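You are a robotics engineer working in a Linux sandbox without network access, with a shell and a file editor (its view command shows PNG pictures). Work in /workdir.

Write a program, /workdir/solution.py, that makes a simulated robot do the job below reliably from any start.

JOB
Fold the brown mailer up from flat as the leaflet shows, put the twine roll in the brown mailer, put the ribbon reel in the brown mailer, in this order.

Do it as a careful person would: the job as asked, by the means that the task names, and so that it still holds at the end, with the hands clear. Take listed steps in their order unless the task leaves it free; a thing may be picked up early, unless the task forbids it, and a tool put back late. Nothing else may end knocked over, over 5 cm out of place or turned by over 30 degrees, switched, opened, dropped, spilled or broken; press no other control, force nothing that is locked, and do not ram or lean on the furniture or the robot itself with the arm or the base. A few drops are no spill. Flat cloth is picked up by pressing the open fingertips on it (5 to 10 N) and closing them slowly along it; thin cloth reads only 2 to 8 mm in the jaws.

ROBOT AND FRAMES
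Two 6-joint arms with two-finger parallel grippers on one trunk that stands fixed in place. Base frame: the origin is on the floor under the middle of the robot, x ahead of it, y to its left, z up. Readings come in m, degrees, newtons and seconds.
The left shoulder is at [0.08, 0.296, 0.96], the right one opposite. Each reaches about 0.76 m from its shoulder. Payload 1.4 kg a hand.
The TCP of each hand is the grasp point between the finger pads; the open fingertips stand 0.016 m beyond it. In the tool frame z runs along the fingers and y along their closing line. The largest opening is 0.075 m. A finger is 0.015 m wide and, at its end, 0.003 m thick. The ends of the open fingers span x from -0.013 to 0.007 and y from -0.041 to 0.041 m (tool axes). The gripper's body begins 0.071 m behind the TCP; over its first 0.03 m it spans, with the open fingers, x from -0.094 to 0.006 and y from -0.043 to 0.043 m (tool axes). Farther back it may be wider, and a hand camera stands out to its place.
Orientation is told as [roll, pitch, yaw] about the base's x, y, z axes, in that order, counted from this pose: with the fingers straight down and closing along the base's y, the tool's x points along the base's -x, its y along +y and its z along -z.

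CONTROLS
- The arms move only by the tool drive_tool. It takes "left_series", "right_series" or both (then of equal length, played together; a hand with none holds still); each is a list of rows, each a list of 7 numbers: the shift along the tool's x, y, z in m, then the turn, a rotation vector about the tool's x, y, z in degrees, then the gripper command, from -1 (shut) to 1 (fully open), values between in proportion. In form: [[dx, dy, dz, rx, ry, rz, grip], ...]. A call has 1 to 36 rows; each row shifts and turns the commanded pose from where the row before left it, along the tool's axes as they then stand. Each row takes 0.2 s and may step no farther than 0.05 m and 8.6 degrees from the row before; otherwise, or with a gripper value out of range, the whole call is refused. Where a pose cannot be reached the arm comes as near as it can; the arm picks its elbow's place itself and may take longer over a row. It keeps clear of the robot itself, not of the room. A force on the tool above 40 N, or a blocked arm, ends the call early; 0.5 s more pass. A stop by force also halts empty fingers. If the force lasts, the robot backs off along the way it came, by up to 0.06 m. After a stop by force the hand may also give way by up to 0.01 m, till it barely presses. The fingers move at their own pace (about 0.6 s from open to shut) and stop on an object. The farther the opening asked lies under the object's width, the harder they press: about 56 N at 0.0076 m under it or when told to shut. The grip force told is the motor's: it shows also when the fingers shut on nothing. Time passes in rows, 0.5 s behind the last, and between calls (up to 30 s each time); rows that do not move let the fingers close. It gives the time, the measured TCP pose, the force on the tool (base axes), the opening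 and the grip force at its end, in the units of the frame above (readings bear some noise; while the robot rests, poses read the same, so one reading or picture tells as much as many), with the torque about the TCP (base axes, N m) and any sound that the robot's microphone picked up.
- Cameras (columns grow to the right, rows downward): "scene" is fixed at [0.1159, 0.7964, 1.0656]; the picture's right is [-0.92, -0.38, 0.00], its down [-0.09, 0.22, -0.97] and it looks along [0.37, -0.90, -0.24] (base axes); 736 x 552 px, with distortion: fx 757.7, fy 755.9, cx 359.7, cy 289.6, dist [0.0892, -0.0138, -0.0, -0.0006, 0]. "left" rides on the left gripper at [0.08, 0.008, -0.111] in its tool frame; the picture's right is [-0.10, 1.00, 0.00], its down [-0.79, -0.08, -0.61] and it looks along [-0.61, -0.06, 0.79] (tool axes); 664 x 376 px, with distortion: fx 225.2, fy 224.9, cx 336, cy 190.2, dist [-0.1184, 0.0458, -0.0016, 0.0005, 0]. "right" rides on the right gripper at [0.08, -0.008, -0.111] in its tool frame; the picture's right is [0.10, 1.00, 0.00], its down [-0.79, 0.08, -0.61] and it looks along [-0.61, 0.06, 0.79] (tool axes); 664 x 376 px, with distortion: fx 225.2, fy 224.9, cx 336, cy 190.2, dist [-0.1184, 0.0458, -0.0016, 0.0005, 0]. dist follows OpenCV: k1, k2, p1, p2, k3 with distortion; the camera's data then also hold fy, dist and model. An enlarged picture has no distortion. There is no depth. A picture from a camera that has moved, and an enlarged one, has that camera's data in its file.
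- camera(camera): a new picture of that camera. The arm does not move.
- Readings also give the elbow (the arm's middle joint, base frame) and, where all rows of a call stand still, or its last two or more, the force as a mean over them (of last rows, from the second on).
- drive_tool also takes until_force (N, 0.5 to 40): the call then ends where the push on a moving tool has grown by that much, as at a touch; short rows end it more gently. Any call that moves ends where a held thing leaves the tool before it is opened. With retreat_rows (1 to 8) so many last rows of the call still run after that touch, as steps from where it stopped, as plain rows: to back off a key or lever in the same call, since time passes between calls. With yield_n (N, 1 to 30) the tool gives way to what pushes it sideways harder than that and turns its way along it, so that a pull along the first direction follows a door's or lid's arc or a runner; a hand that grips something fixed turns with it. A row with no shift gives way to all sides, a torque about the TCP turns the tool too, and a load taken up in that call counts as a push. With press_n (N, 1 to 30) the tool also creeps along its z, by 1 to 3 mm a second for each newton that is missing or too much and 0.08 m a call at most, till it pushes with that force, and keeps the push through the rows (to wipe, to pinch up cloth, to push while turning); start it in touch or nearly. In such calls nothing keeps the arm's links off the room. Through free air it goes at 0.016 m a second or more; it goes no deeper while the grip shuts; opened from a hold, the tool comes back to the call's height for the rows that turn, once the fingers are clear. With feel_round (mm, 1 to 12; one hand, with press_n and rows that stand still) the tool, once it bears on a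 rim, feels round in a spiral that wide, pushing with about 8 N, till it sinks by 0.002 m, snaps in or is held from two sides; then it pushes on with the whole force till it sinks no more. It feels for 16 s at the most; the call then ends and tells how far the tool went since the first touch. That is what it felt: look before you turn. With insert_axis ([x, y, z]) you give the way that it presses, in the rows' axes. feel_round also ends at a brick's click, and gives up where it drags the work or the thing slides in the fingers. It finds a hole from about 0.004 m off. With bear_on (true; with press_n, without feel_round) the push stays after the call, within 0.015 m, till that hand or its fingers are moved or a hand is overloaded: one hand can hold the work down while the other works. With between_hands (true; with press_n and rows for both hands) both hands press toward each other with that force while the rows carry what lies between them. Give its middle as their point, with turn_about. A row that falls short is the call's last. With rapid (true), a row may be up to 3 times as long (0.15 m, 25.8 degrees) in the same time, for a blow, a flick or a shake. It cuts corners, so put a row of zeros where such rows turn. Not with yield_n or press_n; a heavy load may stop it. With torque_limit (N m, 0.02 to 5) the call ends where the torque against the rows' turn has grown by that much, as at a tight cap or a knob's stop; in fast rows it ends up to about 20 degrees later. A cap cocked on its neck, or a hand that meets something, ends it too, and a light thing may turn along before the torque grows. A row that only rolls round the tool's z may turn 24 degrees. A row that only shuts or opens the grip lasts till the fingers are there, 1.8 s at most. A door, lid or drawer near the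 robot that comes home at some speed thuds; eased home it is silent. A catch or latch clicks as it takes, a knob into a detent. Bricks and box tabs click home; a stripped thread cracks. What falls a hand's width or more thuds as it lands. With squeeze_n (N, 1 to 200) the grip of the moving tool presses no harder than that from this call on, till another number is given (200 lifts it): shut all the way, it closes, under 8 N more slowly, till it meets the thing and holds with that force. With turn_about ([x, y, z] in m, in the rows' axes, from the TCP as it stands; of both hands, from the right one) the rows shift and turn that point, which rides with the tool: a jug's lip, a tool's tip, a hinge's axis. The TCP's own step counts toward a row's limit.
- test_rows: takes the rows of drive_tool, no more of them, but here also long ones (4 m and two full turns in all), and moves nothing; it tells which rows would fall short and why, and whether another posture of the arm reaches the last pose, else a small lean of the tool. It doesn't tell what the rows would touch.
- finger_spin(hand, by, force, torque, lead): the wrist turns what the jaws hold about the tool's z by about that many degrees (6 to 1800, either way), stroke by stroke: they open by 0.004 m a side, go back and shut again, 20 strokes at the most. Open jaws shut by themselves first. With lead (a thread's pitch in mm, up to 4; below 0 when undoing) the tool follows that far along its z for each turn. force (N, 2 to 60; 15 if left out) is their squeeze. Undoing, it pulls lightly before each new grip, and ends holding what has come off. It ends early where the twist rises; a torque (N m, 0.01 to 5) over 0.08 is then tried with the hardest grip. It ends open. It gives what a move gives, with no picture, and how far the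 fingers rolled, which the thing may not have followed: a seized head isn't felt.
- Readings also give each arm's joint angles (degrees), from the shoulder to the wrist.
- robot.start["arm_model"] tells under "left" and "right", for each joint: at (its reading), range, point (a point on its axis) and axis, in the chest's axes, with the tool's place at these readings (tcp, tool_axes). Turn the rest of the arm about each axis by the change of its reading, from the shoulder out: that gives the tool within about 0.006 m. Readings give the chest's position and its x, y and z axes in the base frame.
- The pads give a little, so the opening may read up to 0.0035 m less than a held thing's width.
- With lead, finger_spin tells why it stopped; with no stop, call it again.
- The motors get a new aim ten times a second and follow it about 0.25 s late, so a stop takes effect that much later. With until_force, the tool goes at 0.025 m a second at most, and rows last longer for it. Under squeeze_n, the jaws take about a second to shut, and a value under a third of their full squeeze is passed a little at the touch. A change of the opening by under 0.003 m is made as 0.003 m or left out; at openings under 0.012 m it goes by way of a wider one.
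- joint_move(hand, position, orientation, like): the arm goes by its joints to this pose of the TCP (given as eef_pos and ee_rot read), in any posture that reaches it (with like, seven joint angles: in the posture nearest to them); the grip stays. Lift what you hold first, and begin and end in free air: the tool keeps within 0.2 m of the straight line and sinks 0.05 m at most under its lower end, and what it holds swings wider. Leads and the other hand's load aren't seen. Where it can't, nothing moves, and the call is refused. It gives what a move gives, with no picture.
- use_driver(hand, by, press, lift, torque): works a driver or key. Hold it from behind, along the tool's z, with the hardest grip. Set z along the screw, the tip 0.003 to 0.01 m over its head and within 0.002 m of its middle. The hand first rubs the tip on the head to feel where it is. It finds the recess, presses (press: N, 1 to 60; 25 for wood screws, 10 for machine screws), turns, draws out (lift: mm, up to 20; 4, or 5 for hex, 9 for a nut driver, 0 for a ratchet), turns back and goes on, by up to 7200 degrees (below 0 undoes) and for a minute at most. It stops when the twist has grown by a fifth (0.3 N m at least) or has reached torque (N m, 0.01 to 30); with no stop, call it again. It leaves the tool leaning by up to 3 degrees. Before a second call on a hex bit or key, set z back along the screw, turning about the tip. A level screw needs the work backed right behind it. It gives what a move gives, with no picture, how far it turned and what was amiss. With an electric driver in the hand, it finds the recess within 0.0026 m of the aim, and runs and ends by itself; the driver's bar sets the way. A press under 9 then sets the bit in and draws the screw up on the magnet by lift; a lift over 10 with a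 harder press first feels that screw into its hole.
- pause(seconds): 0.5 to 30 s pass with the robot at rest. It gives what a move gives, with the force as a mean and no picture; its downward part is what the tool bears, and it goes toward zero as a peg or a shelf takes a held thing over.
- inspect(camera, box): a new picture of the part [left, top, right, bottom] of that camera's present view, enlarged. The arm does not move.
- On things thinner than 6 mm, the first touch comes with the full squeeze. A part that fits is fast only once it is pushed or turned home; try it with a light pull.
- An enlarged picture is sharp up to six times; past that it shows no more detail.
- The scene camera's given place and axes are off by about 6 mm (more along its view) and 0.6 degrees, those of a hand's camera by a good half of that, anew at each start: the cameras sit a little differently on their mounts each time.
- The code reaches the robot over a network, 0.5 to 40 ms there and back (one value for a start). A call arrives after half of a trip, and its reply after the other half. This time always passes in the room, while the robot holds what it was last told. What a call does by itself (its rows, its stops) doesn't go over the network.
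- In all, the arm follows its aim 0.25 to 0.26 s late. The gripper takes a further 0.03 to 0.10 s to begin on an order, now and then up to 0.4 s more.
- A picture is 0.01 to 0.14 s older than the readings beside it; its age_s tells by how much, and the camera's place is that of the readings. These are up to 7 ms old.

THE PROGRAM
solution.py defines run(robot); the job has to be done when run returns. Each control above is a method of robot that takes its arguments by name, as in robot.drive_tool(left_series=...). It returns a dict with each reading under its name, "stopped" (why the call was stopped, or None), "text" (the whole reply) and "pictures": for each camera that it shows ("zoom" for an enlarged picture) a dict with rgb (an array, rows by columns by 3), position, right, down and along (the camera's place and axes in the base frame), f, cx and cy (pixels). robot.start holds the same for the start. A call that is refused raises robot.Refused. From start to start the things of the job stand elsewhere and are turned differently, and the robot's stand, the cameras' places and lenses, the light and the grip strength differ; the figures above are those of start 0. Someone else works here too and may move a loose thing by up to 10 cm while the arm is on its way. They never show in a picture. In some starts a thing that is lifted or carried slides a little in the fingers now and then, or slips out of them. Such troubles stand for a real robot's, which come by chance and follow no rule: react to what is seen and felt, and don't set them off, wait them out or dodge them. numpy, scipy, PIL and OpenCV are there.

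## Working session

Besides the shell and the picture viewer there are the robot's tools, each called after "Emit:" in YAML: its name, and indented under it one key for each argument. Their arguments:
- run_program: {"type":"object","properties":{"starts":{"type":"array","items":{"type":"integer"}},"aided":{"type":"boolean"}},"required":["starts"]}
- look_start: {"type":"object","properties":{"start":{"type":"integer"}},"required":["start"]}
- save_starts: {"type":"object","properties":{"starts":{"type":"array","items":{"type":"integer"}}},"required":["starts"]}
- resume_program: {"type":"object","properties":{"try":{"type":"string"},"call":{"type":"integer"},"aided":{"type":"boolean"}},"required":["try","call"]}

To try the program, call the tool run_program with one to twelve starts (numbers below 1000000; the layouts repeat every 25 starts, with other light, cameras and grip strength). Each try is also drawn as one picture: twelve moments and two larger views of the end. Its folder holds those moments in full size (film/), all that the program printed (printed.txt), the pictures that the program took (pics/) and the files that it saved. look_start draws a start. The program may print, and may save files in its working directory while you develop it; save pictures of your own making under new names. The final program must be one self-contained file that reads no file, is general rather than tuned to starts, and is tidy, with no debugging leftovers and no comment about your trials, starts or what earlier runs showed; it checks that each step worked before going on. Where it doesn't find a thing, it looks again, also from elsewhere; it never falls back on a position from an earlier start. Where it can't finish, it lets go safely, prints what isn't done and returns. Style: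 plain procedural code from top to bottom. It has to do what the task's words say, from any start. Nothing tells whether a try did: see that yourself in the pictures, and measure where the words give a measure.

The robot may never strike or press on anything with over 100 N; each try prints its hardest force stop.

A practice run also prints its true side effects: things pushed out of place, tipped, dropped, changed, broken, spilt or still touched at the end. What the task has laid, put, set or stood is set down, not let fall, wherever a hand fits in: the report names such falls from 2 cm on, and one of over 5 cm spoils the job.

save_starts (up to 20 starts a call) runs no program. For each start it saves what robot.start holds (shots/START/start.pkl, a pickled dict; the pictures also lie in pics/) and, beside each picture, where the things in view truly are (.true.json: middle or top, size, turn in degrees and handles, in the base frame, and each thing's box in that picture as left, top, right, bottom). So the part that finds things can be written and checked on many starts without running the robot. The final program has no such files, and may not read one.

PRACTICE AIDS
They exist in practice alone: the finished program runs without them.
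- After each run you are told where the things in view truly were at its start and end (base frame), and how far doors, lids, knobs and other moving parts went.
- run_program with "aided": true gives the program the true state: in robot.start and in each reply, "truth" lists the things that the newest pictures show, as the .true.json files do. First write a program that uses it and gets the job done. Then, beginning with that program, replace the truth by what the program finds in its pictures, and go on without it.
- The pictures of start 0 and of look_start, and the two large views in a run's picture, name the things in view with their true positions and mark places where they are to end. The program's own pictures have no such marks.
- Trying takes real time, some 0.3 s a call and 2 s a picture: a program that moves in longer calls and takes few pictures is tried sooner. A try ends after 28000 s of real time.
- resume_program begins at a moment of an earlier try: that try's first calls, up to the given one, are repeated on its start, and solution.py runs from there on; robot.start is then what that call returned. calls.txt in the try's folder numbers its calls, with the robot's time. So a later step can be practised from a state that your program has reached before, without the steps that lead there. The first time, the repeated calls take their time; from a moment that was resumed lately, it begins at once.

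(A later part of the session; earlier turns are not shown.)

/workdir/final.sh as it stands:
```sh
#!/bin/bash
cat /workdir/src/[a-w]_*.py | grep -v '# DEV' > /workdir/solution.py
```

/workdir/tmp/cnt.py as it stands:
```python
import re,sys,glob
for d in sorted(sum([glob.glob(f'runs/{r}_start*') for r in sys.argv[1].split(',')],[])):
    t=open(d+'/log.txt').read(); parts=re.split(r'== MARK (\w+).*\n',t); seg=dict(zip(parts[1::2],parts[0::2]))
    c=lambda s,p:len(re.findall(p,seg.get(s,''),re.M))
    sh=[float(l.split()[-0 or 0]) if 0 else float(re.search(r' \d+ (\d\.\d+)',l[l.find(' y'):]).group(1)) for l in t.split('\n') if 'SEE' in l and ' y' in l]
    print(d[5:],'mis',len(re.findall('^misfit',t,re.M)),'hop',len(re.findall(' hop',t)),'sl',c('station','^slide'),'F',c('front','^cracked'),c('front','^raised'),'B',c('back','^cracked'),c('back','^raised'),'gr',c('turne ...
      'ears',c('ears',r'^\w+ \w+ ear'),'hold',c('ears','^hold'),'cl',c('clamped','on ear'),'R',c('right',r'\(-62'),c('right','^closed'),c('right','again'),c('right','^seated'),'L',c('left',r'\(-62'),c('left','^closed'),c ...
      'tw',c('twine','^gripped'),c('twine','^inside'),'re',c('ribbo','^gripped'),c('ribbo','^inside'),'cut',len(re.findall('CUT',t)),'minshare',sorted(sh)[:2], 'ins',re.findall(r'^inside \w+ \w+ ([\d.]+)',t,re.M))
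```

```bash
cd /workdir; python3 tmp/roll.py 085 | awk '!s[$0]++'; python3 tmp/cnt.py 085; python3 tmp/cnt.py 073
```

```text
r  -0.3 085_start414 d 3.7 u -2 -4 -4 y -1 o 31.0 ds 5.2 4.8 4.8 | max 100.0 6.0 2.9 -14,-49,2 | end 57.0 11.0
r   0.3 085_start423 d 4.3 u -2 -4 -4 y -2 o 32.0 ds 5.1 5.2 5.4 | max 94.0 12.0 2.9 -11,-50,4 | end 53.0 12.0
r   0.4 085_start419 d 3.4 u -2 -3 -3 y -1 o 29.0 ds 2.9 5.3 4.6 | max 94.0 10.0 3.1 -13,-50,3 | end 54.0 13.0
r   0.8 085_start407 d 3.8 u 1 -3 -3 y 0 o 28.0 ds 4.6 5.7 5.3 | max 94.0 11.0 2.8 -10,-49,3 | end 54.0 11.0
r   1.0 085_start415 d 4.0 u -2 -3 -3 y -2 o 29.0 ds 5.5 5.4 5.1 | max 95.0 9.0 2.9 -11,-50,4 | end 54.0 10.0
r   1.3 085_start405 d 5.3 u -3 -4 -2 y 0 o 30.0 ds 1.6 3.7 4.0 | max 98.0 6.0 3.0 -11,-49,5 | end 56.0 10.0
r   1.3 085_start413 d 5.3 u -3 -4 -3 y -1 o 33.0 ds 2.2 4.4 4.3 | max 89.0 17.0 3.2 -10,-51,3 | end 50.0 10.0
r   1.5 085_start400 d 5.5 u -3 -4 -3 y -1 o 29.0 ds 1.1 3.4 3.7 | max 86.0 20.0 3.5 -10,-52,3 | end 48.0 13.0
r   1.8 085_start412 d 3.8 u -2 -2 -2 y 0 o 30.0 ds 3.8 4.4 4.4 | max 99.0 4.0 2.7 -12,-51,2 | end 57.0 11.0
r   2.0 085_start402 d 4.0 u -2 -2 -2 y -1 o 28.0 ds 3.2 4.6 4.6 | max 94.0 11.0 2.9 -12,-51,4 | end 54.0 13.0
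r   3.1 085_start411 d 6.1 u -2 -3 -3 y -1 o 30.0 ds 0.1 3.5 3.4 | max 89.0 16.0 3.1 -10,-51,4 | end 50.0 12.0
r   3.1 085_start424 d 5.1 u -2 -2 -2 y -1 o 31.0 ds 4.3 3.9 3.9 | max 87.0 18.0 3.1 -11,-50,3 | end 49.0 12.0
12 median 1.2999999999999998
l   0.9 085_start407 d 3.9 u 3 3 3 y 0 o 30.0 ds 2.7 4.8 4.6 | max 90.0 14.0 3.2 13,-51,3 | end 51.0 13.0
l   1.4 085_start402 d 3.4 u 2 2 2 y 0 o 33.0 ds 6.0 5.3 4.5 | max 95.0 10.0 2.9 10,-52,3 | end 54.0 12.0
l   1.6 085_start423 d 4.6 u 3 3 3 y 0 o 32.0 ds 4.5 4.8 4.1 | max 87.0 19.0 3.2 12,-51,2 | end 48.0 13.0
l   2.1 085_start405 d 4.1 u 1 2 2 y 1 o 31.0 ds 5.0 4.8 3.5 | max 97.0 8.0 3.0 10,-51,4 | end 55.0 10.0
l   2.4 085_start400 d 3.4 u -3 1 1 y 0 o 35.0 ds 4.9 6.0 4.9 | max 94.0 11.0 2.9 8,-51,5 | end 53.0 10.0
l   2.7 085_start424 d 4.7 u 2 2 2 y 0 o 28.0 ds 3.2 5.7 4.8 | max 95.0 10.0 2.9 11,-51,3 | end 54.0 10.0
l   3.1 085_start414 d 4.1 u -3 1 1 y 0 o 32.0 ds 3.1 5.2 4.6 | max 100.0 5.0 2.9 11,-51,4 | end 58.0 10.0
l   3.1 085_start415 d 5.1 u 2 2 2 y -1 o 30.0 ds 4.0 4.3 4.3 | max 97.0 7.0 2.9 12,-51,4 | end 55.0 8.0
l   3.8 085_start413 d 4.8 u -4 1 1 y 0 o 35.0 ds 4.2 5.1 4.1 | max 84.0 23.0 3.5 13,-52,3 | end 48.0 13.0
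l   3.9 085_start411 d 4.9 u -2 1 1 y 0 o 34.0 ds 1.4 4.0 4.0 | max 90.0 15.0 3.1 12,-52,2 | end 51.0 10.0
l   3.9 085_start419 d 5.9 u 2 2 3 y 0 o 35.0 ds 3.4 4.1 4.1 | max 89.0 18.0 3.4 6,-50,4 | end 50.0 14.0
l   6.1 085_start412 d 7.1 u -2 1 1 y 0 o 35.0 ds 3.3 4.5 4.6 | max 96.0 10.0 2.7 10,-51,4 | end 55.0 11.0
12 median 3.0999999999999996
085_start400 mis 1 hop 2 sl 2 F 2 1 B 1 1 gr 2 aj 6 ears 4 hold 2 cl 1 R 1 1 1 1 L 1 1 1 1 tw 1 1 re 1 1 cut 0 minshare [0.84, 0.84] ins ['1.0', '1.0']
085_start402 mis 1 hop 2 sl 2 F 2 1 B 1 1 gr 2 aj 4 ears 4 hold 2 cl 1 R 1 1 0 1 L 1 1 0 1 tw 1 1 re 1 1 cut 0 minshare [0.85, 0.87] ins ['0.89', '1.0']
085_start405 mis 1 hop 2 sl 2 F 2 1 B 1 1 gr 2 aj 4 ears 4 hold 2 cl 1 R 1 1 0 1 L 1 1 0 1 tw 1 1 re 1 1 cut 0 minshare [0.85, 0.87] ins ['1.0', '1.0']
085_start407 mis 1 hop 2 sl 2 F 2 1 B 1 1 gr 2 aj 5 ears 4 hold 2 cl 1 R 1 1 0 1 L 1 1 0 1 tw 1 1 re 1 1 cut 0 minshare [0.87, 0.89] ins ['0.99', '1.0']
085_start411 mis 1 hop 2 sl 3 F 2 1 B 1 1 gr 2 aj 4 ears 4 hold 2 cl 1 R 1 1 1 1 L 1 1 0 1 tw 1 1 re 1 1 cut 0 minshare [0.87, 0.92] ins ['0.98', '1.0']
085_start412 mis 1 hop 3 sl 1 F 2 1 B 1 1 gr 2 aj 5 ears 4 hold 2 cl 1 R 1 1 1 1 L 1 1 0 1 tw 1 1 re 1 1 cut 1 minshare [0.82, 0.86] ins ['1.0', '1.0']
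085_start413 mis 1 hop 3 sl 1 F 2 1 B 2 1 gr 2 aj 4 ears 4 hold 2 cl 1 R 1 1 0 1 L 1 1 0 1 tw 1 1 re 1 1 cut 0 minshare [0.86, 0.87] ins ['1.0', '1.0']
085_start414 mis 1 hop 2 sl 2 F 2 1 B 1 1 gr 2 aj 5 ears 4 hold 2 cl 1 R 1 1 0 1 L 1 1 1 1 tw 1 1 re 1 1 cut 0 minshare [0.8, 0.81] ins ['0.97', '1.0']
085_start415 mis 1 hop 3 sl 3 F 2 1 B 1 1 gr 2 aj 4 ears 4 hold 2 cl 1 R 1 1 0 1 L 1 1 1 1 tw 1 1 re 1 1 cut 0 minshare [0.89, 0.91] ins ['1.0', '1.0']
085_start419 mis 1 hop 2 sl 2 F 2 1 B 2 1 gr 2 aj 4 ears 4 hold 2 cl 1 R 1 1 0 1 L 1 1 0 1 tw 1 1 re 1 1 cut 1 minshare [0.83, 0.88] ins ['1.0', '1.0']
085_start423 mis 1 hop 3 sl 1 F 2 1 B 1 1 gr 2 aj 5 ears 4 hold 2 cl 1 R 1 1 1 1 L 1 1 2 1 tw 1 1 re 1 1 cut 0 minshare [0.76, 0.78] ins ['1.0', '1.0']
085_start424 mis 1 hop 4 sl 1 F 3 1 B 1 1 gr 2 aj 4 ears 4 hold 2 cl 1 R 1 1 0 1 L 1 1 2 1 tw 1 1 re 2 1 cut 2 minshare [0.82, 0.82] ins ['1.0', '1.0']
073_start302 mis 1 hop 2 sl 2 F 2 1 B 1 1 gr 2 aj 5 ears 4 hold 2 cl 1 R 1 1 0 1 L 1 1 1 1 tw 1 1 re 1 1 cut 0 minshare [0.85, 0.88] ins ['0.91', '1.0']
073_start303 mis 1 hop 2 sl 2 F 2 1 B 1 1 gr 2 aj 4 ears 4 hold 2 cl 1 R 1 1 1 1 L 1 1 2 1 tw 1 1 re 1 1 cut 0 minshare [0.75, 0.8] ins ['1.0', '1.0']
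073_start305 mis 1 hop 2 sl 2 F 3 1 B 2 1 gr 2 aj 4 ears 4 hold 2 cl 1 R 1 1 1 1 L 1 1 1 1 tw 1 1 re 1 1 cut 2 minshare [0.87, 0.89] ins ['1.0', '1.0']
073_start307 mis 1 hop 3 sl 2 F 4 1 B 1 1 gr 2 aj 5 ears 4 hold 2 cl 1 R 1 1 0 1 L 1 1 1 1 tw 1 1 re 1 1 cut 9 minshare [0.83, 0.86] ins ['0.99', '1.0']
073_start310 mis 1 hop 3 sl 4 F 2 1 B 2 1 gr 2 aj 4 ears 4 hold 2 cl 1 R 1 1 1 1 L 1 1 2 1 tw 1 1 re 1 1 cut 0 minshare [0.85, 0.9] ins ['1.0', '1.0']
073_start311 mis 1 hop 2 sl 3 F 2 1 B 2 1 gr 2 aj 4 ears 4 hold 2 cl 1 R 1 1 0 1 L 1 1 0 1 tw 1 1 re 1 1 cut 0 minshare [0.81, 0.87] ins ['1.0', '1.0']
073_start313 mis 1 hop 3 sl 1 F 2 1 B 1 1 gr 2 aj 4 ears 4 hold 2 cl 1 R 1 1 1 1 L 1 1 1 1 tw 1 1 re 1 1 cut 0 minshare [0.92, 0.92] ins ['1.0', '1.0']
073_start314 mis 1 hop 2 sl 2 F 2 1 B 1 1 gr 2 aj 5 ears 4 hold 2 cl 1 R 1 1 0 1 L 1 1 2 1 tw 1 1 re 1 1 cut 0 minshare [0.81, 0.82] ins ['1.0', '1.0']
073_start315 mis 1 hop 2 sl 2 F 2 1 B 1 1 gr 2 aj 4 ears 4 hold 2 cl 1 R 1 1 0 1 L 1 1 3 1 tw 1 1 re 1 1 cut 0 minshare [0.84, 0.92] ins ['1.0', '1.0']
073_start321 mis 1 hop 3 sl 3 F 2 1 B 1 1 gr 2 aj 4 ears 4 hold 2 cl 1 R 2 2 4 1 L 1 1 0 1 tw 1 1 re 1 1 cut 4 minshare [0.84, 0.85] ins ['0.95', '1.0']
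073_start322 mis 1 hop 3 sl 2 F 2 1 B 1 1 gr 2 aj 5 ears 4 hold 2 cl 1 R 2 1 0 1 L 1 1 1 1 tw 1 1 re 1 1 cut 0 minshare [0.77, 0.78] ins ['0.96', '1.0']
073_start324 mis 1 hop 3 sl 1 F 2 1 B 1 1 gr 2 aj 4 ears 4 hold 2 cl 1 R 1 1 0 1 L 1 1 0 1 tw 1 1 re 1 1 cut 1 minshare [0.77, 0.85] ins ['0.89', '1.0']
```

```bash
cd /workdir && cp -r src src_085 && ./final.sh && python3 -m py_compile solution.py && cp solution.py final_086.py && md5sum solution.py && wc solution.py && awk 'length>120' solution.py | wc -l; grep -n -i -E "DEV|truth|open\(|pickle|rep\(|fine\(|mark\(" solution.py; diff final_074.py solution.py; tail -32 runs/085_start424/log.txt | cut -c1-150
```

```text
255e022627944548176523e654debdff  solution.py
 1851 11241 80374 solution.py
0
457:def develop(pic, camera):
478:    return develop(reply['pictures'][camera], camera)
1413c1413,1414
<     """Slide the jaws over the inner wall and the wall's narrow top, and bend the crease behind that."""
---
>     """Slide the jaws over the inner wall and the wall's narrow top, and bend the crease behind that.
>     The outer wall is first bent up until it stays off the table: bearing on a finger, it would be dragged along."""
1431,1435c1432,1440
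<     depth = 4
<     for opening in (24, 14, 14):
<         go(h, point(32, 50, opening, depth, 1), step=0.006, still=1)
<         depth += np.clip(0.8 * (2 - depth_now()), -4, 4) * (opening < 20)
<     go(h, point(32, 50, 0, depth, 0), squeeze_n=18, still=2)
---
>     go(h, point(14, 48, 0, -30, 1), squeeze_n=18, still=4)
>     go(h, *[point(outer, 66 - outer, 0, -30, 1.5) for outer in (30, 45, 60)], step=0.008, turn=4, still=8)
>     go(h, point(42, 28, 0, -30, 0), point(26, 45, 0, -30, 0), step=0.008, turn=4, still=1)
>     go(h, point(21, 48, 22, -30, 0), still=2)
>     depth = 5
>     for opening in (22, 16, 16):
>         go(h, point(23, 50, opening, depth, 0), step=0.006, still=1)
>         depth += np.clip(0.8 * (4 - depth_now()), -4, 4)
>     go(h, point(26, 50, 0, depth, 0), squeeze_n=18, still=2)
seated |  | M[2,0,0] y0 t0 
unpin |  | M[3,1,0] y0 t0 
ends rt93.7 |  |  
== MARK left call 724 t 1127.9
  SEE34 left [445, 20] -92 d[-2,-2,-2] y-0.1 256 0.98 F90 tuck15/12 B90 lid-1 ri95/86 li95/84 ro92 rt86/94 lo90 lt85/95
sight twine roll 1.0 [592.17 390.87] true[601, 386, 19] tilt0
  low 0.85 [525.76 376.09] true[531, 375, 19] tilt0
sight twine roll 1.0 [521.83 378.68] true[531, 375, 19] tilt0
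  low 0.97 [519.4  376.85] true[531, 375, 19] tilt0
gripped twine roll w48.6 true[531, 380, 19] tilt0 |  | M[2,2,0] y0 t0  l:[0,3,23] f[-2,-1,0]
over box w48.6 true[441, 58, 86] tilt1 |  |   l:[-9,39,91] f[-2,2,0]
set down w48.6 true[458, 53, 22] tilt0 |  | M[2,2,-1] y0 t0  l:[8,37,28] f[-2,1,3]
put true[457, 54, 22] tilt0 |  | M[1,2,0] y0 t0 
inside twine roll 1.0
== MARK twine call 757 t 1169.0
  SEE36 right [445, 19] -92 d[1,-2,-2] y-0.2 270 0.97 F86/90 tuck14 B91 lid-3 ri95/86 li95/84 ro90 rt85/94 lo92 lt86/95
sight ribbon reel 1.0 [ 605.28 -215.93] true[606, -213, 10] tilt0
  low 1.0 [ 603.98 -215.89] true[606, -213, 10] tilt0
gripped ribbon reel w52.6 true[606, -213, 10] tilt0 |  | M[-1,2,0] y0 t0  r:[3,1,14] f[-1,0,0]
CUT stopped in row 9 (right hand): the held thing left the tool; the comma []
over box w23.3 true[454, -177, 10] tilt0 |  |   r:[-13,-193,27] f[1,2,3]
  SEE37 right [446, 18] -92 d[1,-2,-2] y-0.1 263 0.97 F91 tuck14 B91 lid-2 ri95/86 li95/84 ro90 rt85/94 lo92 lt86/95
sight ribbon reel 1.0 [ 451.99 -178.7 ] true[454, -177, 10] tilt0
sight ribbon reel 1.0 [ 451.6  -178.67] true[454, -177, 10] tilt0
  low 1.0 [ 450.71 -178.35] true[454, -177, 10] tilt0
gripped ribbon reel w52.9 true[453, -177, 10] tilt0 |  |   r:[-1,1,11] f[0,0,1]
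over box w52.9 true[430, -9, 83] tilt0 |  |   r:[-15,-27,84] f[-1,0,0]
set down w52.9 true[438, -6, 14] tilt0 |  |   r:[-7,-25,15] f[-1,0,1]
put true[438, -6, 13] tilt0 |  |  
inside ribbon reel 1.0
== MARK ribbo call 803 t 1225.1
The mailer is folded, with the twine roll and the ribbon reel in it.
```

View /workdir/runs/085_start412/film.png

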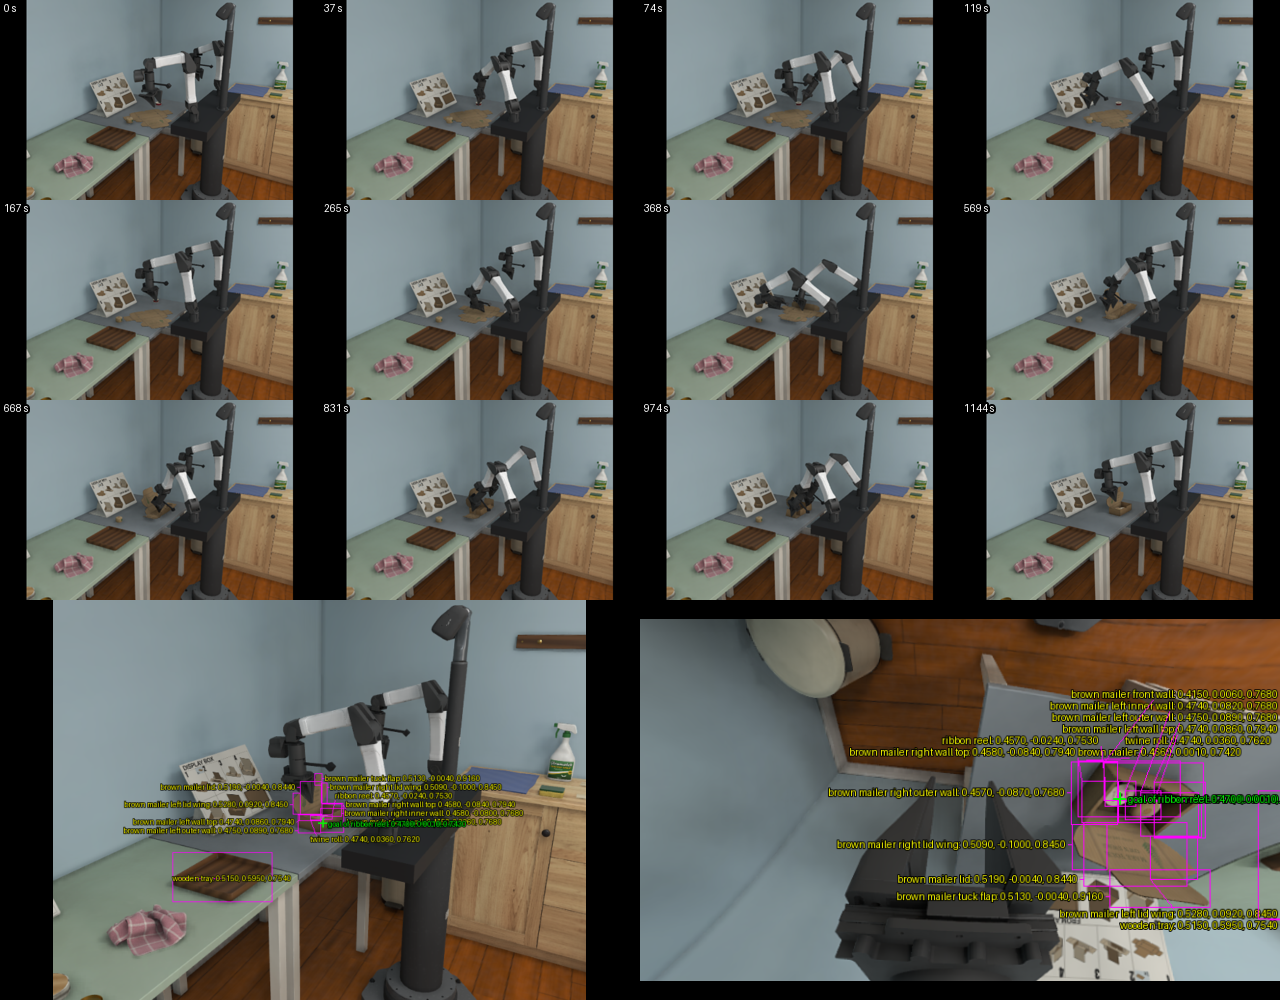

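```bash
cd /workdir && grep -n "^def " solution.py | tail -32; sed -n '/^def pick/,$p' solution.py | head -230; grep -c . runs/085_start424/calls.txt; grep -i "left the tool" -r runs/085_start*/ --include=*.txt | cut -c1-200
```

```text
1407:def side_way(h, *points):
1412:def roll_top(h):
1451:def wall_grip(h, z, opening, force=0.):
1458:def shut_wall(h):
1469:def stroke_down(h):
1482:def raise_side(h, reach):
1500:def latch(h):
1518:def seat(h):
1533:def side_state(h, outer, top, inner):
1537:def stands(h):
1546:def close_side(h, up):
1568:def fold_side(h):
1575:def clamp_wall(h):
1583:def fold_ends():
1614:def carry_point(name, F, place, lean, opening=None):
1619:def above(lean):
1623:def carry_margin(name, place, lean):
1630:def plan_carry(name, place):
1641:def holding(name):
1645:def sight(name, lean):
1658:def pick(name, lean):
1677:def release(name, lean):
1686:def set_aside(name, place):
1703:def make_room(now, *later):
1721:def seen_inside(pic, name):
1742:def is_inside(name):
1752:def put_in(name):
1783:def patch(X, u, v0, v1):
1788:def sweep(X, goal, folds):
1793:def get_ready():
1816:def fold_mailer():
1838:def run(robot):
def pick(name, lean):
    """One try at taking a thing into the fingers, with a last look just before they go round it."""
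    h = CARRY[name]['hand']
    if sight(name, lean) > 0.02:
        return False
    F = on_table(S['at'][name])
    go(h, carry_point(name, F, (-8, 0, 45), lean))
    score, place = spot(prepare(look(h)), name, S['at'][name])
    if score > 0.75 and np.linalg.norm(place - S['at'][name]) > 0.008:
        S['at'][name] = place
        return False
    if go(h, carry_point(name, F, (0, 0, 0), lean), step=0.012, still=1):
        set_grip(h, 0, squeeze_n=15, still=4)
        if holding(name):
            return True
    release(name, lean)
    return False


def release(name, lean):
    """Open the fingers and lift them off, noting the place between them as the thing's."""
    h = CARRY[name]['hand']
    x, y, z = tip_place(h, on_table((0, 0)), PAD)
    S['at'][name] = A(x, y) / 1000
    set_grip(h, 75, still=3)
    go(h, carry_point(name, on_table(S['at'][name]), (-8, 0, max(z, 55)), lean), step=0.015)


def set_aside(name, place):
    h = CARRY[name]['hand']
    for _ in range(8):
        lean, stop = plan_carry(name, place)
        if not pick(name, lean):
            continue
        F = on_table(stop)
        if go(h, carry_point(name, on_table(S['at'][name]), (0, 0, 17), lean), carry_point(name, F, (0, 0, 17), lean),
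              step=0.02):
            go(h, carry_point(name, F, (0, 0, -2), lean), step=0.006, still=1)
        release(name, lean)
        sight(name, lean)
        if np.linalg.norm(S['at'][name] - place) < 0.015:
            return retire(h)
    raise Stuck(f'the {name} could not be set aside')


def make_room(now, *later):
    """Set aside whichever thing stands within the first outlines, if possible where the later ones miss it too."""
    near, back, right, left = S['edges']
    gaps = [distance_to(area(shapes)) for shapes in (now, *later)]
    x, y = GRID[..., 0], GRID[..., 1]
    for name, other in zip(THINGS, list(THINGS)[::-1]):
        if gaps[0][cell(S['at'][name])] > 0.04:
            continue
        free = (x > near + 0.05) & (x < back - 0.03) & (y > right + 0.05) & (y < left - 0.05)
        free &= (distance_to(S['leaflet']) > 0.06) & (np.linalg.norm(GRID - S['at'][other], axis=2) > 0.13)
        cost = np.linalg.norm(GRID - S['at'][name], axis=2) + 100 * np.maximum(0.05 - gaps[0], 0)
        cost += sum(0.3 * (gap < 0.048) + 5 * np.maximum(0.056 - gap, 0) for gap in gaps)
        place = next((p for p in GRID[free][np.argsort(cost[free])][:3000:5]
                      if max(carry_margin(name, p, lean) for lean in (15, 30)) > 8), S['at'][name])
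        if np.linalg.norm(place - S['at'][name]) > 0.02:
            set_aside(name, place)


def seen_inside(pic, name):
    """Whether a thing's bright round top shows in the mailer: the twine roll's with its reddish core, the reel's
    with its dark hole."""
    (R, t), (radius, height, _) = S['X'], THINGS[name]
    rim = A(*[(u, v, 54) for u in np.linspace(-76, 76, 7) for v in (-48, 0, 48)]) / 1000 @ R.T + t
    opening = cv2.fillConvexPoly(np.zeros_like(pic['robot']), cv2.convexHull(pixels(pic, rim)), 1, shift=3)
    tops = A(*[(u, v, 1000 * (height + THICK)) for u in range(-56, 57, 2) for v in range(-28, 29, 2)]) / 1000 @ R.T + t
    rings = tops[:, None] + radius * A(0.08, 0.4, 0.8, 1.2)[:, None, None, None] * RING
    q = project(pic, rings.reshape(-1, 3)).reshape(*rings.shape[:3], 2)
    red, light = sample(pic['red'], q), np.log(sample(pic['light'], q) + 3)
    seen = sample(opening * (1 - pic['robot']), q) > 0.5
    if name == 'twine roll':
        core = ramp(red[0].mean(1)[:, None] - red[1], 0.01, 0.04)
    else:
        core = ramp(light[1] - light[0].mean(1)[:, None], 0.15, 0.4)
    edge = ramp(light[2] - light[3], 0.03, 0.15)
    score = np.prod([np.sum(sign * valid, 1) / np.maximum(np.sum(valid, 1), 10)
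                     for sign, valid in ((core, seen[1]), (edge, seen[2] & seen[3]))], 0)
    return score.max() > 0.72


def is_inside(name):
    """Look into the mailer from the front, and from its sides if need be."""
    h = CARRY[name]['hand']
    for y in (0, 50, -50):
        approach(h, aim(h, frame('floor'), (-40, y, 140), stance(0, 0, 30), opening=75))
        if seen_inside(look(h), name):
            return True
    return False


def put_in(name):
    """Carry a thing low to the mailer's side, lift it over the wall and set it down on the floor."""
    h, lean, (x, y), entry = (CARRY[name][key] for key in ('hand', 'lean', 'place', 'entry'))
    beside = -190 * SIDE[h]
    for _ in range(8):
        look_at_side(h)
        F = frame('floor')
        if carry_margin(name, S['at'][name], lean) < 3:
            set_aside(name, (F[1] + F[0] @ A(10, 1.2 * beside, 0) / 1000)[:2])
        if not (pick(name, lean) or carry_margin(name, S['at'][name], lean) > 3 and pick(name, lean)):
            continue
        carried = go(h, carry_point(name, on_table(S['at'][name]), (0, 0, 17), lean),
                     carry_point(name, F, (x - entry, beside, 17), lean), step=0.025)
        carried = carried and go(h, carry_point(name, F, (x - entry, beside, 72), lean),
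                                 carry_point(name, F, (x - entry, y, 72), lean), step=0.02, still=1)
        if carried and holding(name):
            if go(h, carry_point(name, F, (x - entry / 2, y, 30), lean), carry_point(name, F, (x, y, 10), lean),
                  step=0.01):
                go(h, carry_point(name, F, (x, y, 1), lean), step=0.004, still=1)
            set_grip(h, 2000 * THINGS[name][0] + 8, still=3)
            go(h, carry_point(name, F, (x - entry, y, 45), lean), carry_point(name, F, (x - entry - 10, y, 85), lean),
               step=0.012)
        else:
            release(name, lean)
        if abs(tip_place(h, F)[1]) < 130 and is_inside(name):
            return retire(h)
    raise Stuck(f'the {name} does not stay in the fingers')


# ---------------------------------------------------------------- the job

def patch(X, u, v0, v1):
    """A rectangle on the table in the axes of the mailer at X, in mm."""
    return A((-u, v0, 0), (u, v0, 0), (u, v1, 0), (-u, v1, 0)) / 1000 @ X[0].T + X[1]


def sweep(X, goal, folds):
    """What the mailer and the hand that draws it pass over."""
    return [shape for pose in [X] + route(X, goal) for shape in footprint(pose, folds) + [patch(pose, 100, -135, -50)]]


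def get_ready():
    """Calibrate, find the things, and choose where the mailer is to lie: first crosswise, then facing the robot."""
    for h in HANDS:
        jump(h, *home(h))
    if not any(calibrate() for _ in range(3)):
        raise Stuck('the flat mailer is not seen well enough')
    pics = []
    for h in HANDS:
        pics += [overview(h, *view) for view in OVERVIEWS[:2]]
        retire(h)
    for name in THINGS:
        if not find_thing(name, pics):
            raise Stuck(f'the {name} is not found')
    survey(pics)
    near, back, right, left = S['edges']
    x = min(np.clip(near + 0.15, 0.39, 0.46), max(back - 0.225, 0.38))
    if abs(yaw_of(S['X'])) < 90:
        S['crosswise'], S['front hand'] = flat_pose(x, min(0.02, left - 0.38), 0), 'right'
    else:
        S['crosswise'], S['front hand'] = flat_pose(x, max(-0.02, right + 0.28), 180), 'left'
    S['facing'] = flat_pose(max(x, 0.44), np.clip((right + left) / 2, -0.02, 0.02), -90)


def fold_mailer():
    crosswise, facing, h = S['crosswise'], S['facing'], S['front hand']
    for_walls = [patch(crosswise, 120, -240, 430)] + footprint(crosswise, {})
    for_walls += sweep(crosswise, facing, {'front': 80, 'back': 70})
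    for_sides = [patch(facing, 330, -140, 110), patch(facing, 150, 0, 400), patch(facing, 700, -400, -55)]

    make_room([shape for X in [S['X']] + route(S['X'], crosswise) for shape in footprint(X, {})], for_walls, for_sides)
    slide_to(crosswise)
    for hand in HANDS:
        retire(hand)
    make_room(for_walls, for_sides)
    raise_front(h)
    raise_back(OTHER[h])
    move_mailer([h], facing)
    make_room(for_sides)

    for h in ('right', 'left'):
        retire(OTHER[h])
        set_ajar(h, h + ' inner', (-12 * SIDE[h], 25, h == 'left'), 13)
    fold_ends()


def run(robot):
    setup(robot)
    to_do = ['fold the mailer'] + [f'put the {name} in the mailer' for name in THINGS]
    try:
        get_ready()
        fold_mailer()
        to_do.pop(0)
        for name in THINGS:
            put_in(name)
            to_do.pop(0)
        print('The mailer is folded, with the twine roll and the ribbon reel in it.')
    except (Stuck, robot.Refused, ValueError) as why:
        let_go()
        print(f'Stopped, because {why}. Not done: {", ".join(to_do)}.')
803
runs/085_start419/log.txt:CUT stopped in row 4 (left hand): the held thing left the tool; the comman []
runs/085_start424/log.txt:CUT stopped in row 6 (right hand): the held thing left the tool; the comma []
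runs/085_start424/log.txt:CUT stopped in row 9 (right hand): the held thing left the tool; the comma []
```

Emit:
run_program:
  starts: [501,503,505,507,509,511,513,515,517,519,521,523]

```text
start 501: the program ran to its end; ended at 1155 s after 761 calls; force stops 0; side effects: none; picture: runs/086_start501/film.png
truly, at the start (base frame, m): brown mailer middle [0.451, -0.002, 0.741], turned -104.0 degrees; twine roll middle [0.454, 0.301, 0.759], turned -32.0 degrees; brown mailer inside top [0.455, -0.003, 0.743], turned -104.0 degrees; ribbon reel middle [0.453, -0.247, 0.75], turned -46.0 degrees; wooden tray middle [0.465, 0.595, 0.754], turned -90.0 degrees; brown mailer right front ear middle [0.35, -0.087, 0.741], turned to -0.0 degrees (shut 90.0, open 0.0); brown mailer right inner wall middle [0.408, -0.171, 0.741], turned to -0.0 degrees (shut 90.0, open 0.0); brown mailer right wall top middle [0.415, -0.143, 0.741], turned to -0.0 degrees (shut 90.0, open 0.0); brown mailer right outer wall middle [0.422, -0.114, 0.741], turned to -0.0 degrees (shut 90.0, open 0.0); brown mailer front wall middle [0.375, 0.017, 0.741], turned to 0.0 degrees (shut 90.0, open 0.0); brown mailer right back ear middle [0.498, -0.125, 0.741], turned to 0.0 degrees (shut 90.0, open 0.0); brown mailer back wall middle [0.526, -0.022, 0.741], turned to -0.0 degrees (shut 90.0, open 0.0); brown mailer right lid wing middle [0.577, -0.134, 0.741], turned to 0.0 degrees (shut 90.0, open 0.0); brown mailer left front ear middle [0.403, 0.121, 0.741], turned to -0.0 degrees (shut 90.0, open 0.0); brown mailer left outer wall middle [0.479, 0.109, 0.741], turned to -0.0 degrees (shut 90.0, open 0.0); brown mailer lid middle [0.6, -0.041, 0.741], turned to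 -0.0 degrees (shut 90.0, open 0.0)
truly, at the end (base frame, m): brown mailer middle [0.46, 0.022, 0.741], turned -88.0 degrees; twine roll middle [0.468, 0.057, 0.762], turned -21.0 degrees; brown mailer inside top [0.464, 0.023, 0.743], turned -88.0 degrees; ribbon reel middle [0.457, -0.008, 0.753], turned -43.0 degrees; brown mailer left lid wing middle [0.51, 0.12, 0.845], turned to 0.2 degrees (shut 90.0, open 0.0); brown mailer left wall top middle [0.457, 0.108, 0.794], turned to 94.9 degrees (shut 90.0, open 0.0); brown mailer left outer wall middle [0.457, 0.111, 0.768], turned to 89.5 degrees (shut 90.0, open 0.0); brown mailer left inner wall middle [0.457, 0.104, 0.768], turned to 84.3 degrees (shut 90.0, open 0.0); brown mailer right lid wing middle [0.517, -0.072, 0.845], turned to -1.2 degrees (shut 90.0, open 0.0); brown mailer right wall top middle [0.463, -0.063, 0.794], turned to 93.3 degrees (shut 90.0, open 0.0); brown mailer tuck flap middle [0.51, 0.024, 0.917], turned to 13.1 degrees (shut 90.0, open 0.0); brown mailer right outer wall middle [0.464, -0.066, 0.768], turned to 89.5 degrees (shut 90.0, open 0.0); brown mailer right inner wall middle [0.463, -0.059, 0.768], turned to 85.9 degrees (shut 90.0, open 0.0); wooden tray middle [0.465, 0.595, 0.754], turned -90.0 degrees; brown mailer front wall middle [0.408, 0.02, 0.768], turned to 89.4 degrees (shut 90.0, open 0.0); brown mailer lid middle [0.513, 0.024, 0.844], turned to -0.7 degrees (shut 90.0, open 0.0)
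truly, parts that move: brown mailer right front ear turns from 90 (shut) to 0 (open) degrees: -0 at the start, -27.9 to 152.2 on the way, 89.4 at the end; brown mailer right inner wall turns from 90 (shut) to 0 (open) degrees: -0 at the start, -0.1 to 110.7 on the way, 85.9 at the end; brown mailer right wall top turns from 90 (shut) to 0 (open) degrees: -0 at the start, -0.1 to 98.5 on the way, 93.3 at the end; brown mailer right outer wall turns from 90 (shut) to 0 (open) degrees: -0 at the start, -0.3 to 90.5 on the way, 89.5 at the end; brown mailer front wall turns from 90 (shut) to 0 (open) degrees: 0 at the start, 0 to 146.7 on the way, 89.4 at the end; brown mailer right back ear turns from 90 (shut) to 0 (open) degrees: 0 at the start, 0 to 148.3 on the way, 89.4 at the end; brown mailer back wall turns from 90 (shut) to 0 (open) degrees: -0 at the start, -0.1 to 127.9 on the way, 89.4 at the end; brown mailer right lid wing turns from 90 (shut) to 0 (open) degrees: 0 at the start, -1.9 to 0.4 on the way, -1.2 at the end
The mailer is folded, with the twine roll and the ribbon reel in it.

start 503: the program ran to its end; ended at 1210 s after 781 calls; force stops 1, the hardest at 40 N; side effects: none; picture: runs/086_start503/film.png
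truly, at the start (base frame, m): brown mailer middle [0.489, -0.024, 0.741], turned -95.0 degrees; twine roll middle [0.485, 0.248, 0.759], turned -127.0 degrees; brown mailer inside top [0.493, -0.024, 0.743], turned -95.0 degrees; ribbon reel middle [0.378, -0.279, 0.75], turned 155.0 degrees; brown mailer right front ear middle [0.403, -0.123, 0.741], turned to -0.0 degrees (shut 90.0, open 0.0); brown mailer front wall middle [0.412, -0.017, 0.741], turned to 0.0 degrees (shut 90.0, open 0.0); brown mailer right outer wall middle [0.479, -0.138, 0.741], turned to -0.0 degrees (shut 90.0, open 0.0); brown mailer right wall top middle [0.476, -0.168, 0.741], turned to -0.0 degrees (shut 90.0, open 0.0); brown mailer right inner wall middle [0.473, -0.197, 0.741], turned to -0.0 degrees (shut 90.0, open 0.0); brown mailer right back ear middle [0.556, -0.137, 0.741], turned to 0.0 degrees (shut 90.0, open 0.0); brown mailer left front ear middle [0.423, 0.09, 0.741], turned to -0.0 degrees (shut 90.0, open 0.0); brown mailer back wall middle [0.567, -0.031, 0.741], turned to -0.0 degrees (shut 90.0, open 0.0); wooden tray middle [0.515, 0.495, 0.754], turned -90.0 degrees; brown mailer left outer wall middle [0.5, 0.091, 0.741], turned to -0.0 degrees (shut 90.0, open 0.0); brown mailer left wall top middle [0.502, 0.121, 0.741], turned to -0.0 degrees (shut 90.0, open 0.0); brown mailer right lid wing middle [0.635, -0.133, 0.741], turned to 0.0 degrees (shut 90.0, open 0.0)
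truly, at the end (base frame, m): brown mailer middle [0.47, -0.03, 0.741], turned -89.0 degrees; twine roll middle [0.478, 0.008, 0.762], turned -126.0 degrees; brown mailer inside top [0.474, -0.03, 0.743], turned -89.0 degrees; ribbon reel middle [0.465, -0.055, 0.753], turned 155.0 degrees; brown mailer right lid wing middle [0.524, -0.125, 0.845], turned to 0.2 degrees (shut 90.0, open 0.0); brown mailer right wall top middle [0.471, -0.115, 0.794], turned to 92.8 degrees (shut 90.0, open 0.0); brown mailer right outer wall middle [0.471, -0.118, 0.768], turned to 89.5 degrees (shut 90.0, open 0.0); brown mailer right inner wall middle [0.471, -0.111, 0.768], turned to 86.4 degrees (shut 90.0, open 0.0); wooden tray middle [0.515, 0.495, 0.754], turned -90.0 degrees; brown mailer left lid wing middle [0.522, 0.067, 0.845], turned to -0.7 degrees (shut 90.0, open 0.0); brown mailer left wall top middle [0.469, 0.055, 0.794], turned to 94.9 degrees (shut 90.0, open 0.0); brown mailer tuck flap middle [0.517, -0.029, 0.916], turned to 16.6 degrees (shut 90.0, open 0.0); brown mailer left outer wall middle [0.468, 0.059, 0.768], turned to 89.5 degrees (shut 90.0, open 0.0); brown mailer left inner wall middle [0.469, 0.052, 0.768], turned to 84.2 degrees (shut 90.0, open 0.0); brown mailer front wall middle [0.418, -0.031, 0.768], turned to 89.3 degrees (shut 90.0, open 0.0); brown mailer lid middle [0.523, -0.029, 0.844], turned to -0.2 degrees (shut 90.0, open 0.0)
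truly, parts that move: brown mailer right front ear turns from 90 (shut) to 0 (open) degrees: -0 at the start, -33.1 to 153.8 on the way, 89.4 at the end; brown mailer front wall turns from 90 (shut) to 0 (open) degrees: 0 at the start, 0 to 148 on the way, 89.3 at the end; brown mailer right outer wall turns from 90 (shut) to 0 (open) degrees: -0 at the start, -0.2 to 90.4 on the way, 89.5 at the end; brown mailer right wall top turns from 90 (shut) to 0 (open) degrees: -0 at the start, -0.5 to 97.2 on the way, 92.8 at the end; brown mailer right inner wall turns from 90 (shut) to 0 (open) degrees: -0 at the start, -0.1 to 110.1 on the way, 86.4 at the end; brown mailer right back ear turns from 90 (shut) to 0 (open) degrees: 0 at the start, 0 to 145.5 on the way, 89.4 at the end; brown mailer left front ear turns from 90 (shut) to 0 (open) degrees: -0 at the start, -33.1 to 152.1 on the way, 89.4 at the end; brown mailer back wall turns from 90 (shut) to 0 (open) degrees: -0 at the start, -0.1 to 127.3 on the way, 89.3 at the end
The mailer is folded, with the twine roll and the ribbon reel in it.

start 505: the program ran to its end; ended at 1196 s after 785 calls; force stops 0; side effects: none; picture: runs/086_start505/film.png
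truly, at the start (base frame, m): brown mailer middle [0.379, -0.084, 0.741], turned -137.0 degrees; twine roll middle [0.454, 0.185, 0.759], turned -13.0 degrees; brown mailer inside top [0.382, -0.087, 0.743], turned -137.0 degrees; ribbon reel middle [0.385, -0.376, 0.75], turned 34.0 degrees; brown mailer right lid wing middle [0.415, -0.263, 0.741], turned to 0.0 degrees (shut 90.0, open 0.0); brown mailer front wall middle [0.326, -0.027, 0.741], turned to 0.0 degrees (shut 90.0, open 0.0); brown mailer right back ear middle [0.353, -0.213, 0.741], turned to 0.0 degrees (shut 90.0, open 0.0); brown mailer left front ear middle [0.404, 0.045, 0.741], turned to -0.0 degrees (shut 90.0, open 0.0); brown mailer right front ear middle [0.248, -0.102, 0.741], turned to -0.0 degrees (shut 90.0, open 0.0); brown mailer right inner wall middle [0.252, -0.203, 0.741], turned to 0.0 degrees (shut 90.0, open 0.0); brown mailer right wall top middle [0.273, -0.183, 0.741], turned to -0.0 degrees (shut 90.0, open 0.0); brown mailer right outer wall middle [0.295, -0.163, 0.741], turned to -0.0 degrees (shut 90.0, open 0.0); brown mailer lid middle [0.485, -0.196, 0.741], turned to -0.0 degrees (shut 90.0, open 0.0); brown mailer back wall middle [0.432, -0.141, 0.741], turned to -0.0 degrees (shut 90.0, open 0.0); brown mailer tuck flap middle [0.534, -0.249, 0.741], turned to -0.0 degrees (shut 90.0, open 0.0); brown mailer left outer wall middle [0.463, -0.005, 0.741], turned to -0.0 degrees (shut 90.0, open 0.0)
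truly, at the end (base frame, m): brown mailer middle [0.457, -0.014, 0.741], turned -92.0 degrees; twine roll middle [0.466, 0.021, 0.762], turned -17.0 degrees; brown mailer inside top [0.461, -0.014, 0.743], turned -92.0 degrees; ribbon reel middle [0.452, -0.042, 0.753], turned 34.0 degrees; wooden tray middle [0.415, 0.445, 0.754], turned -90.0 degrees; brown mailer right lid wing middle [0.506, -0.112, 0.845], turned to 0.1 degrees (shut 90.0, open 0.0); brown mailer right wall top middle [0.454, -0.099, 0.794], turned to 93.3 degrees (shut 90.0, open 0.0); brown mailer right outer wall middle [0.454, -0.103, 0.768], turned to 89.5 degrees (shut 90.0, open 0.0); brown mailer right inner wall middle [0.454, -0.096, 0.768], turned to 85.9 degrees (shut 90.0, open 0.0); brown mailer left lid wing middle [0.513, 0.08, 0.845], turned to 0.2 degrees (shut 90.0, open 0.0); brown mailer left wall top middle [0.46, 0.071, 0.794], turned to 94.8 degrees (shut 90.0, open 0.0); brown mailer right back ear middle [0.483, -0.1, 0.767], turned to 89.4 degrees (shut 90.0, open 0.0); brown mailer left outer wall middle [0.46, 0.074, 0.768], turned to 89.5 degrees (shut 90.0, open 0.0); brown mailer left inner wall middle [0.46, 0.067, 0.768], turned to 84.4 degrees (shut 90.0, open 0.0); brown mailer tuck flap middle [0.505, -0.016, 0.917], turned to 13.2 degrees (shut 90.0, open 0.0); brown mailer lid middle [0.509, -0.016, 0.844], turned to 0.0 degrees (shut 90.0, open 0.0)
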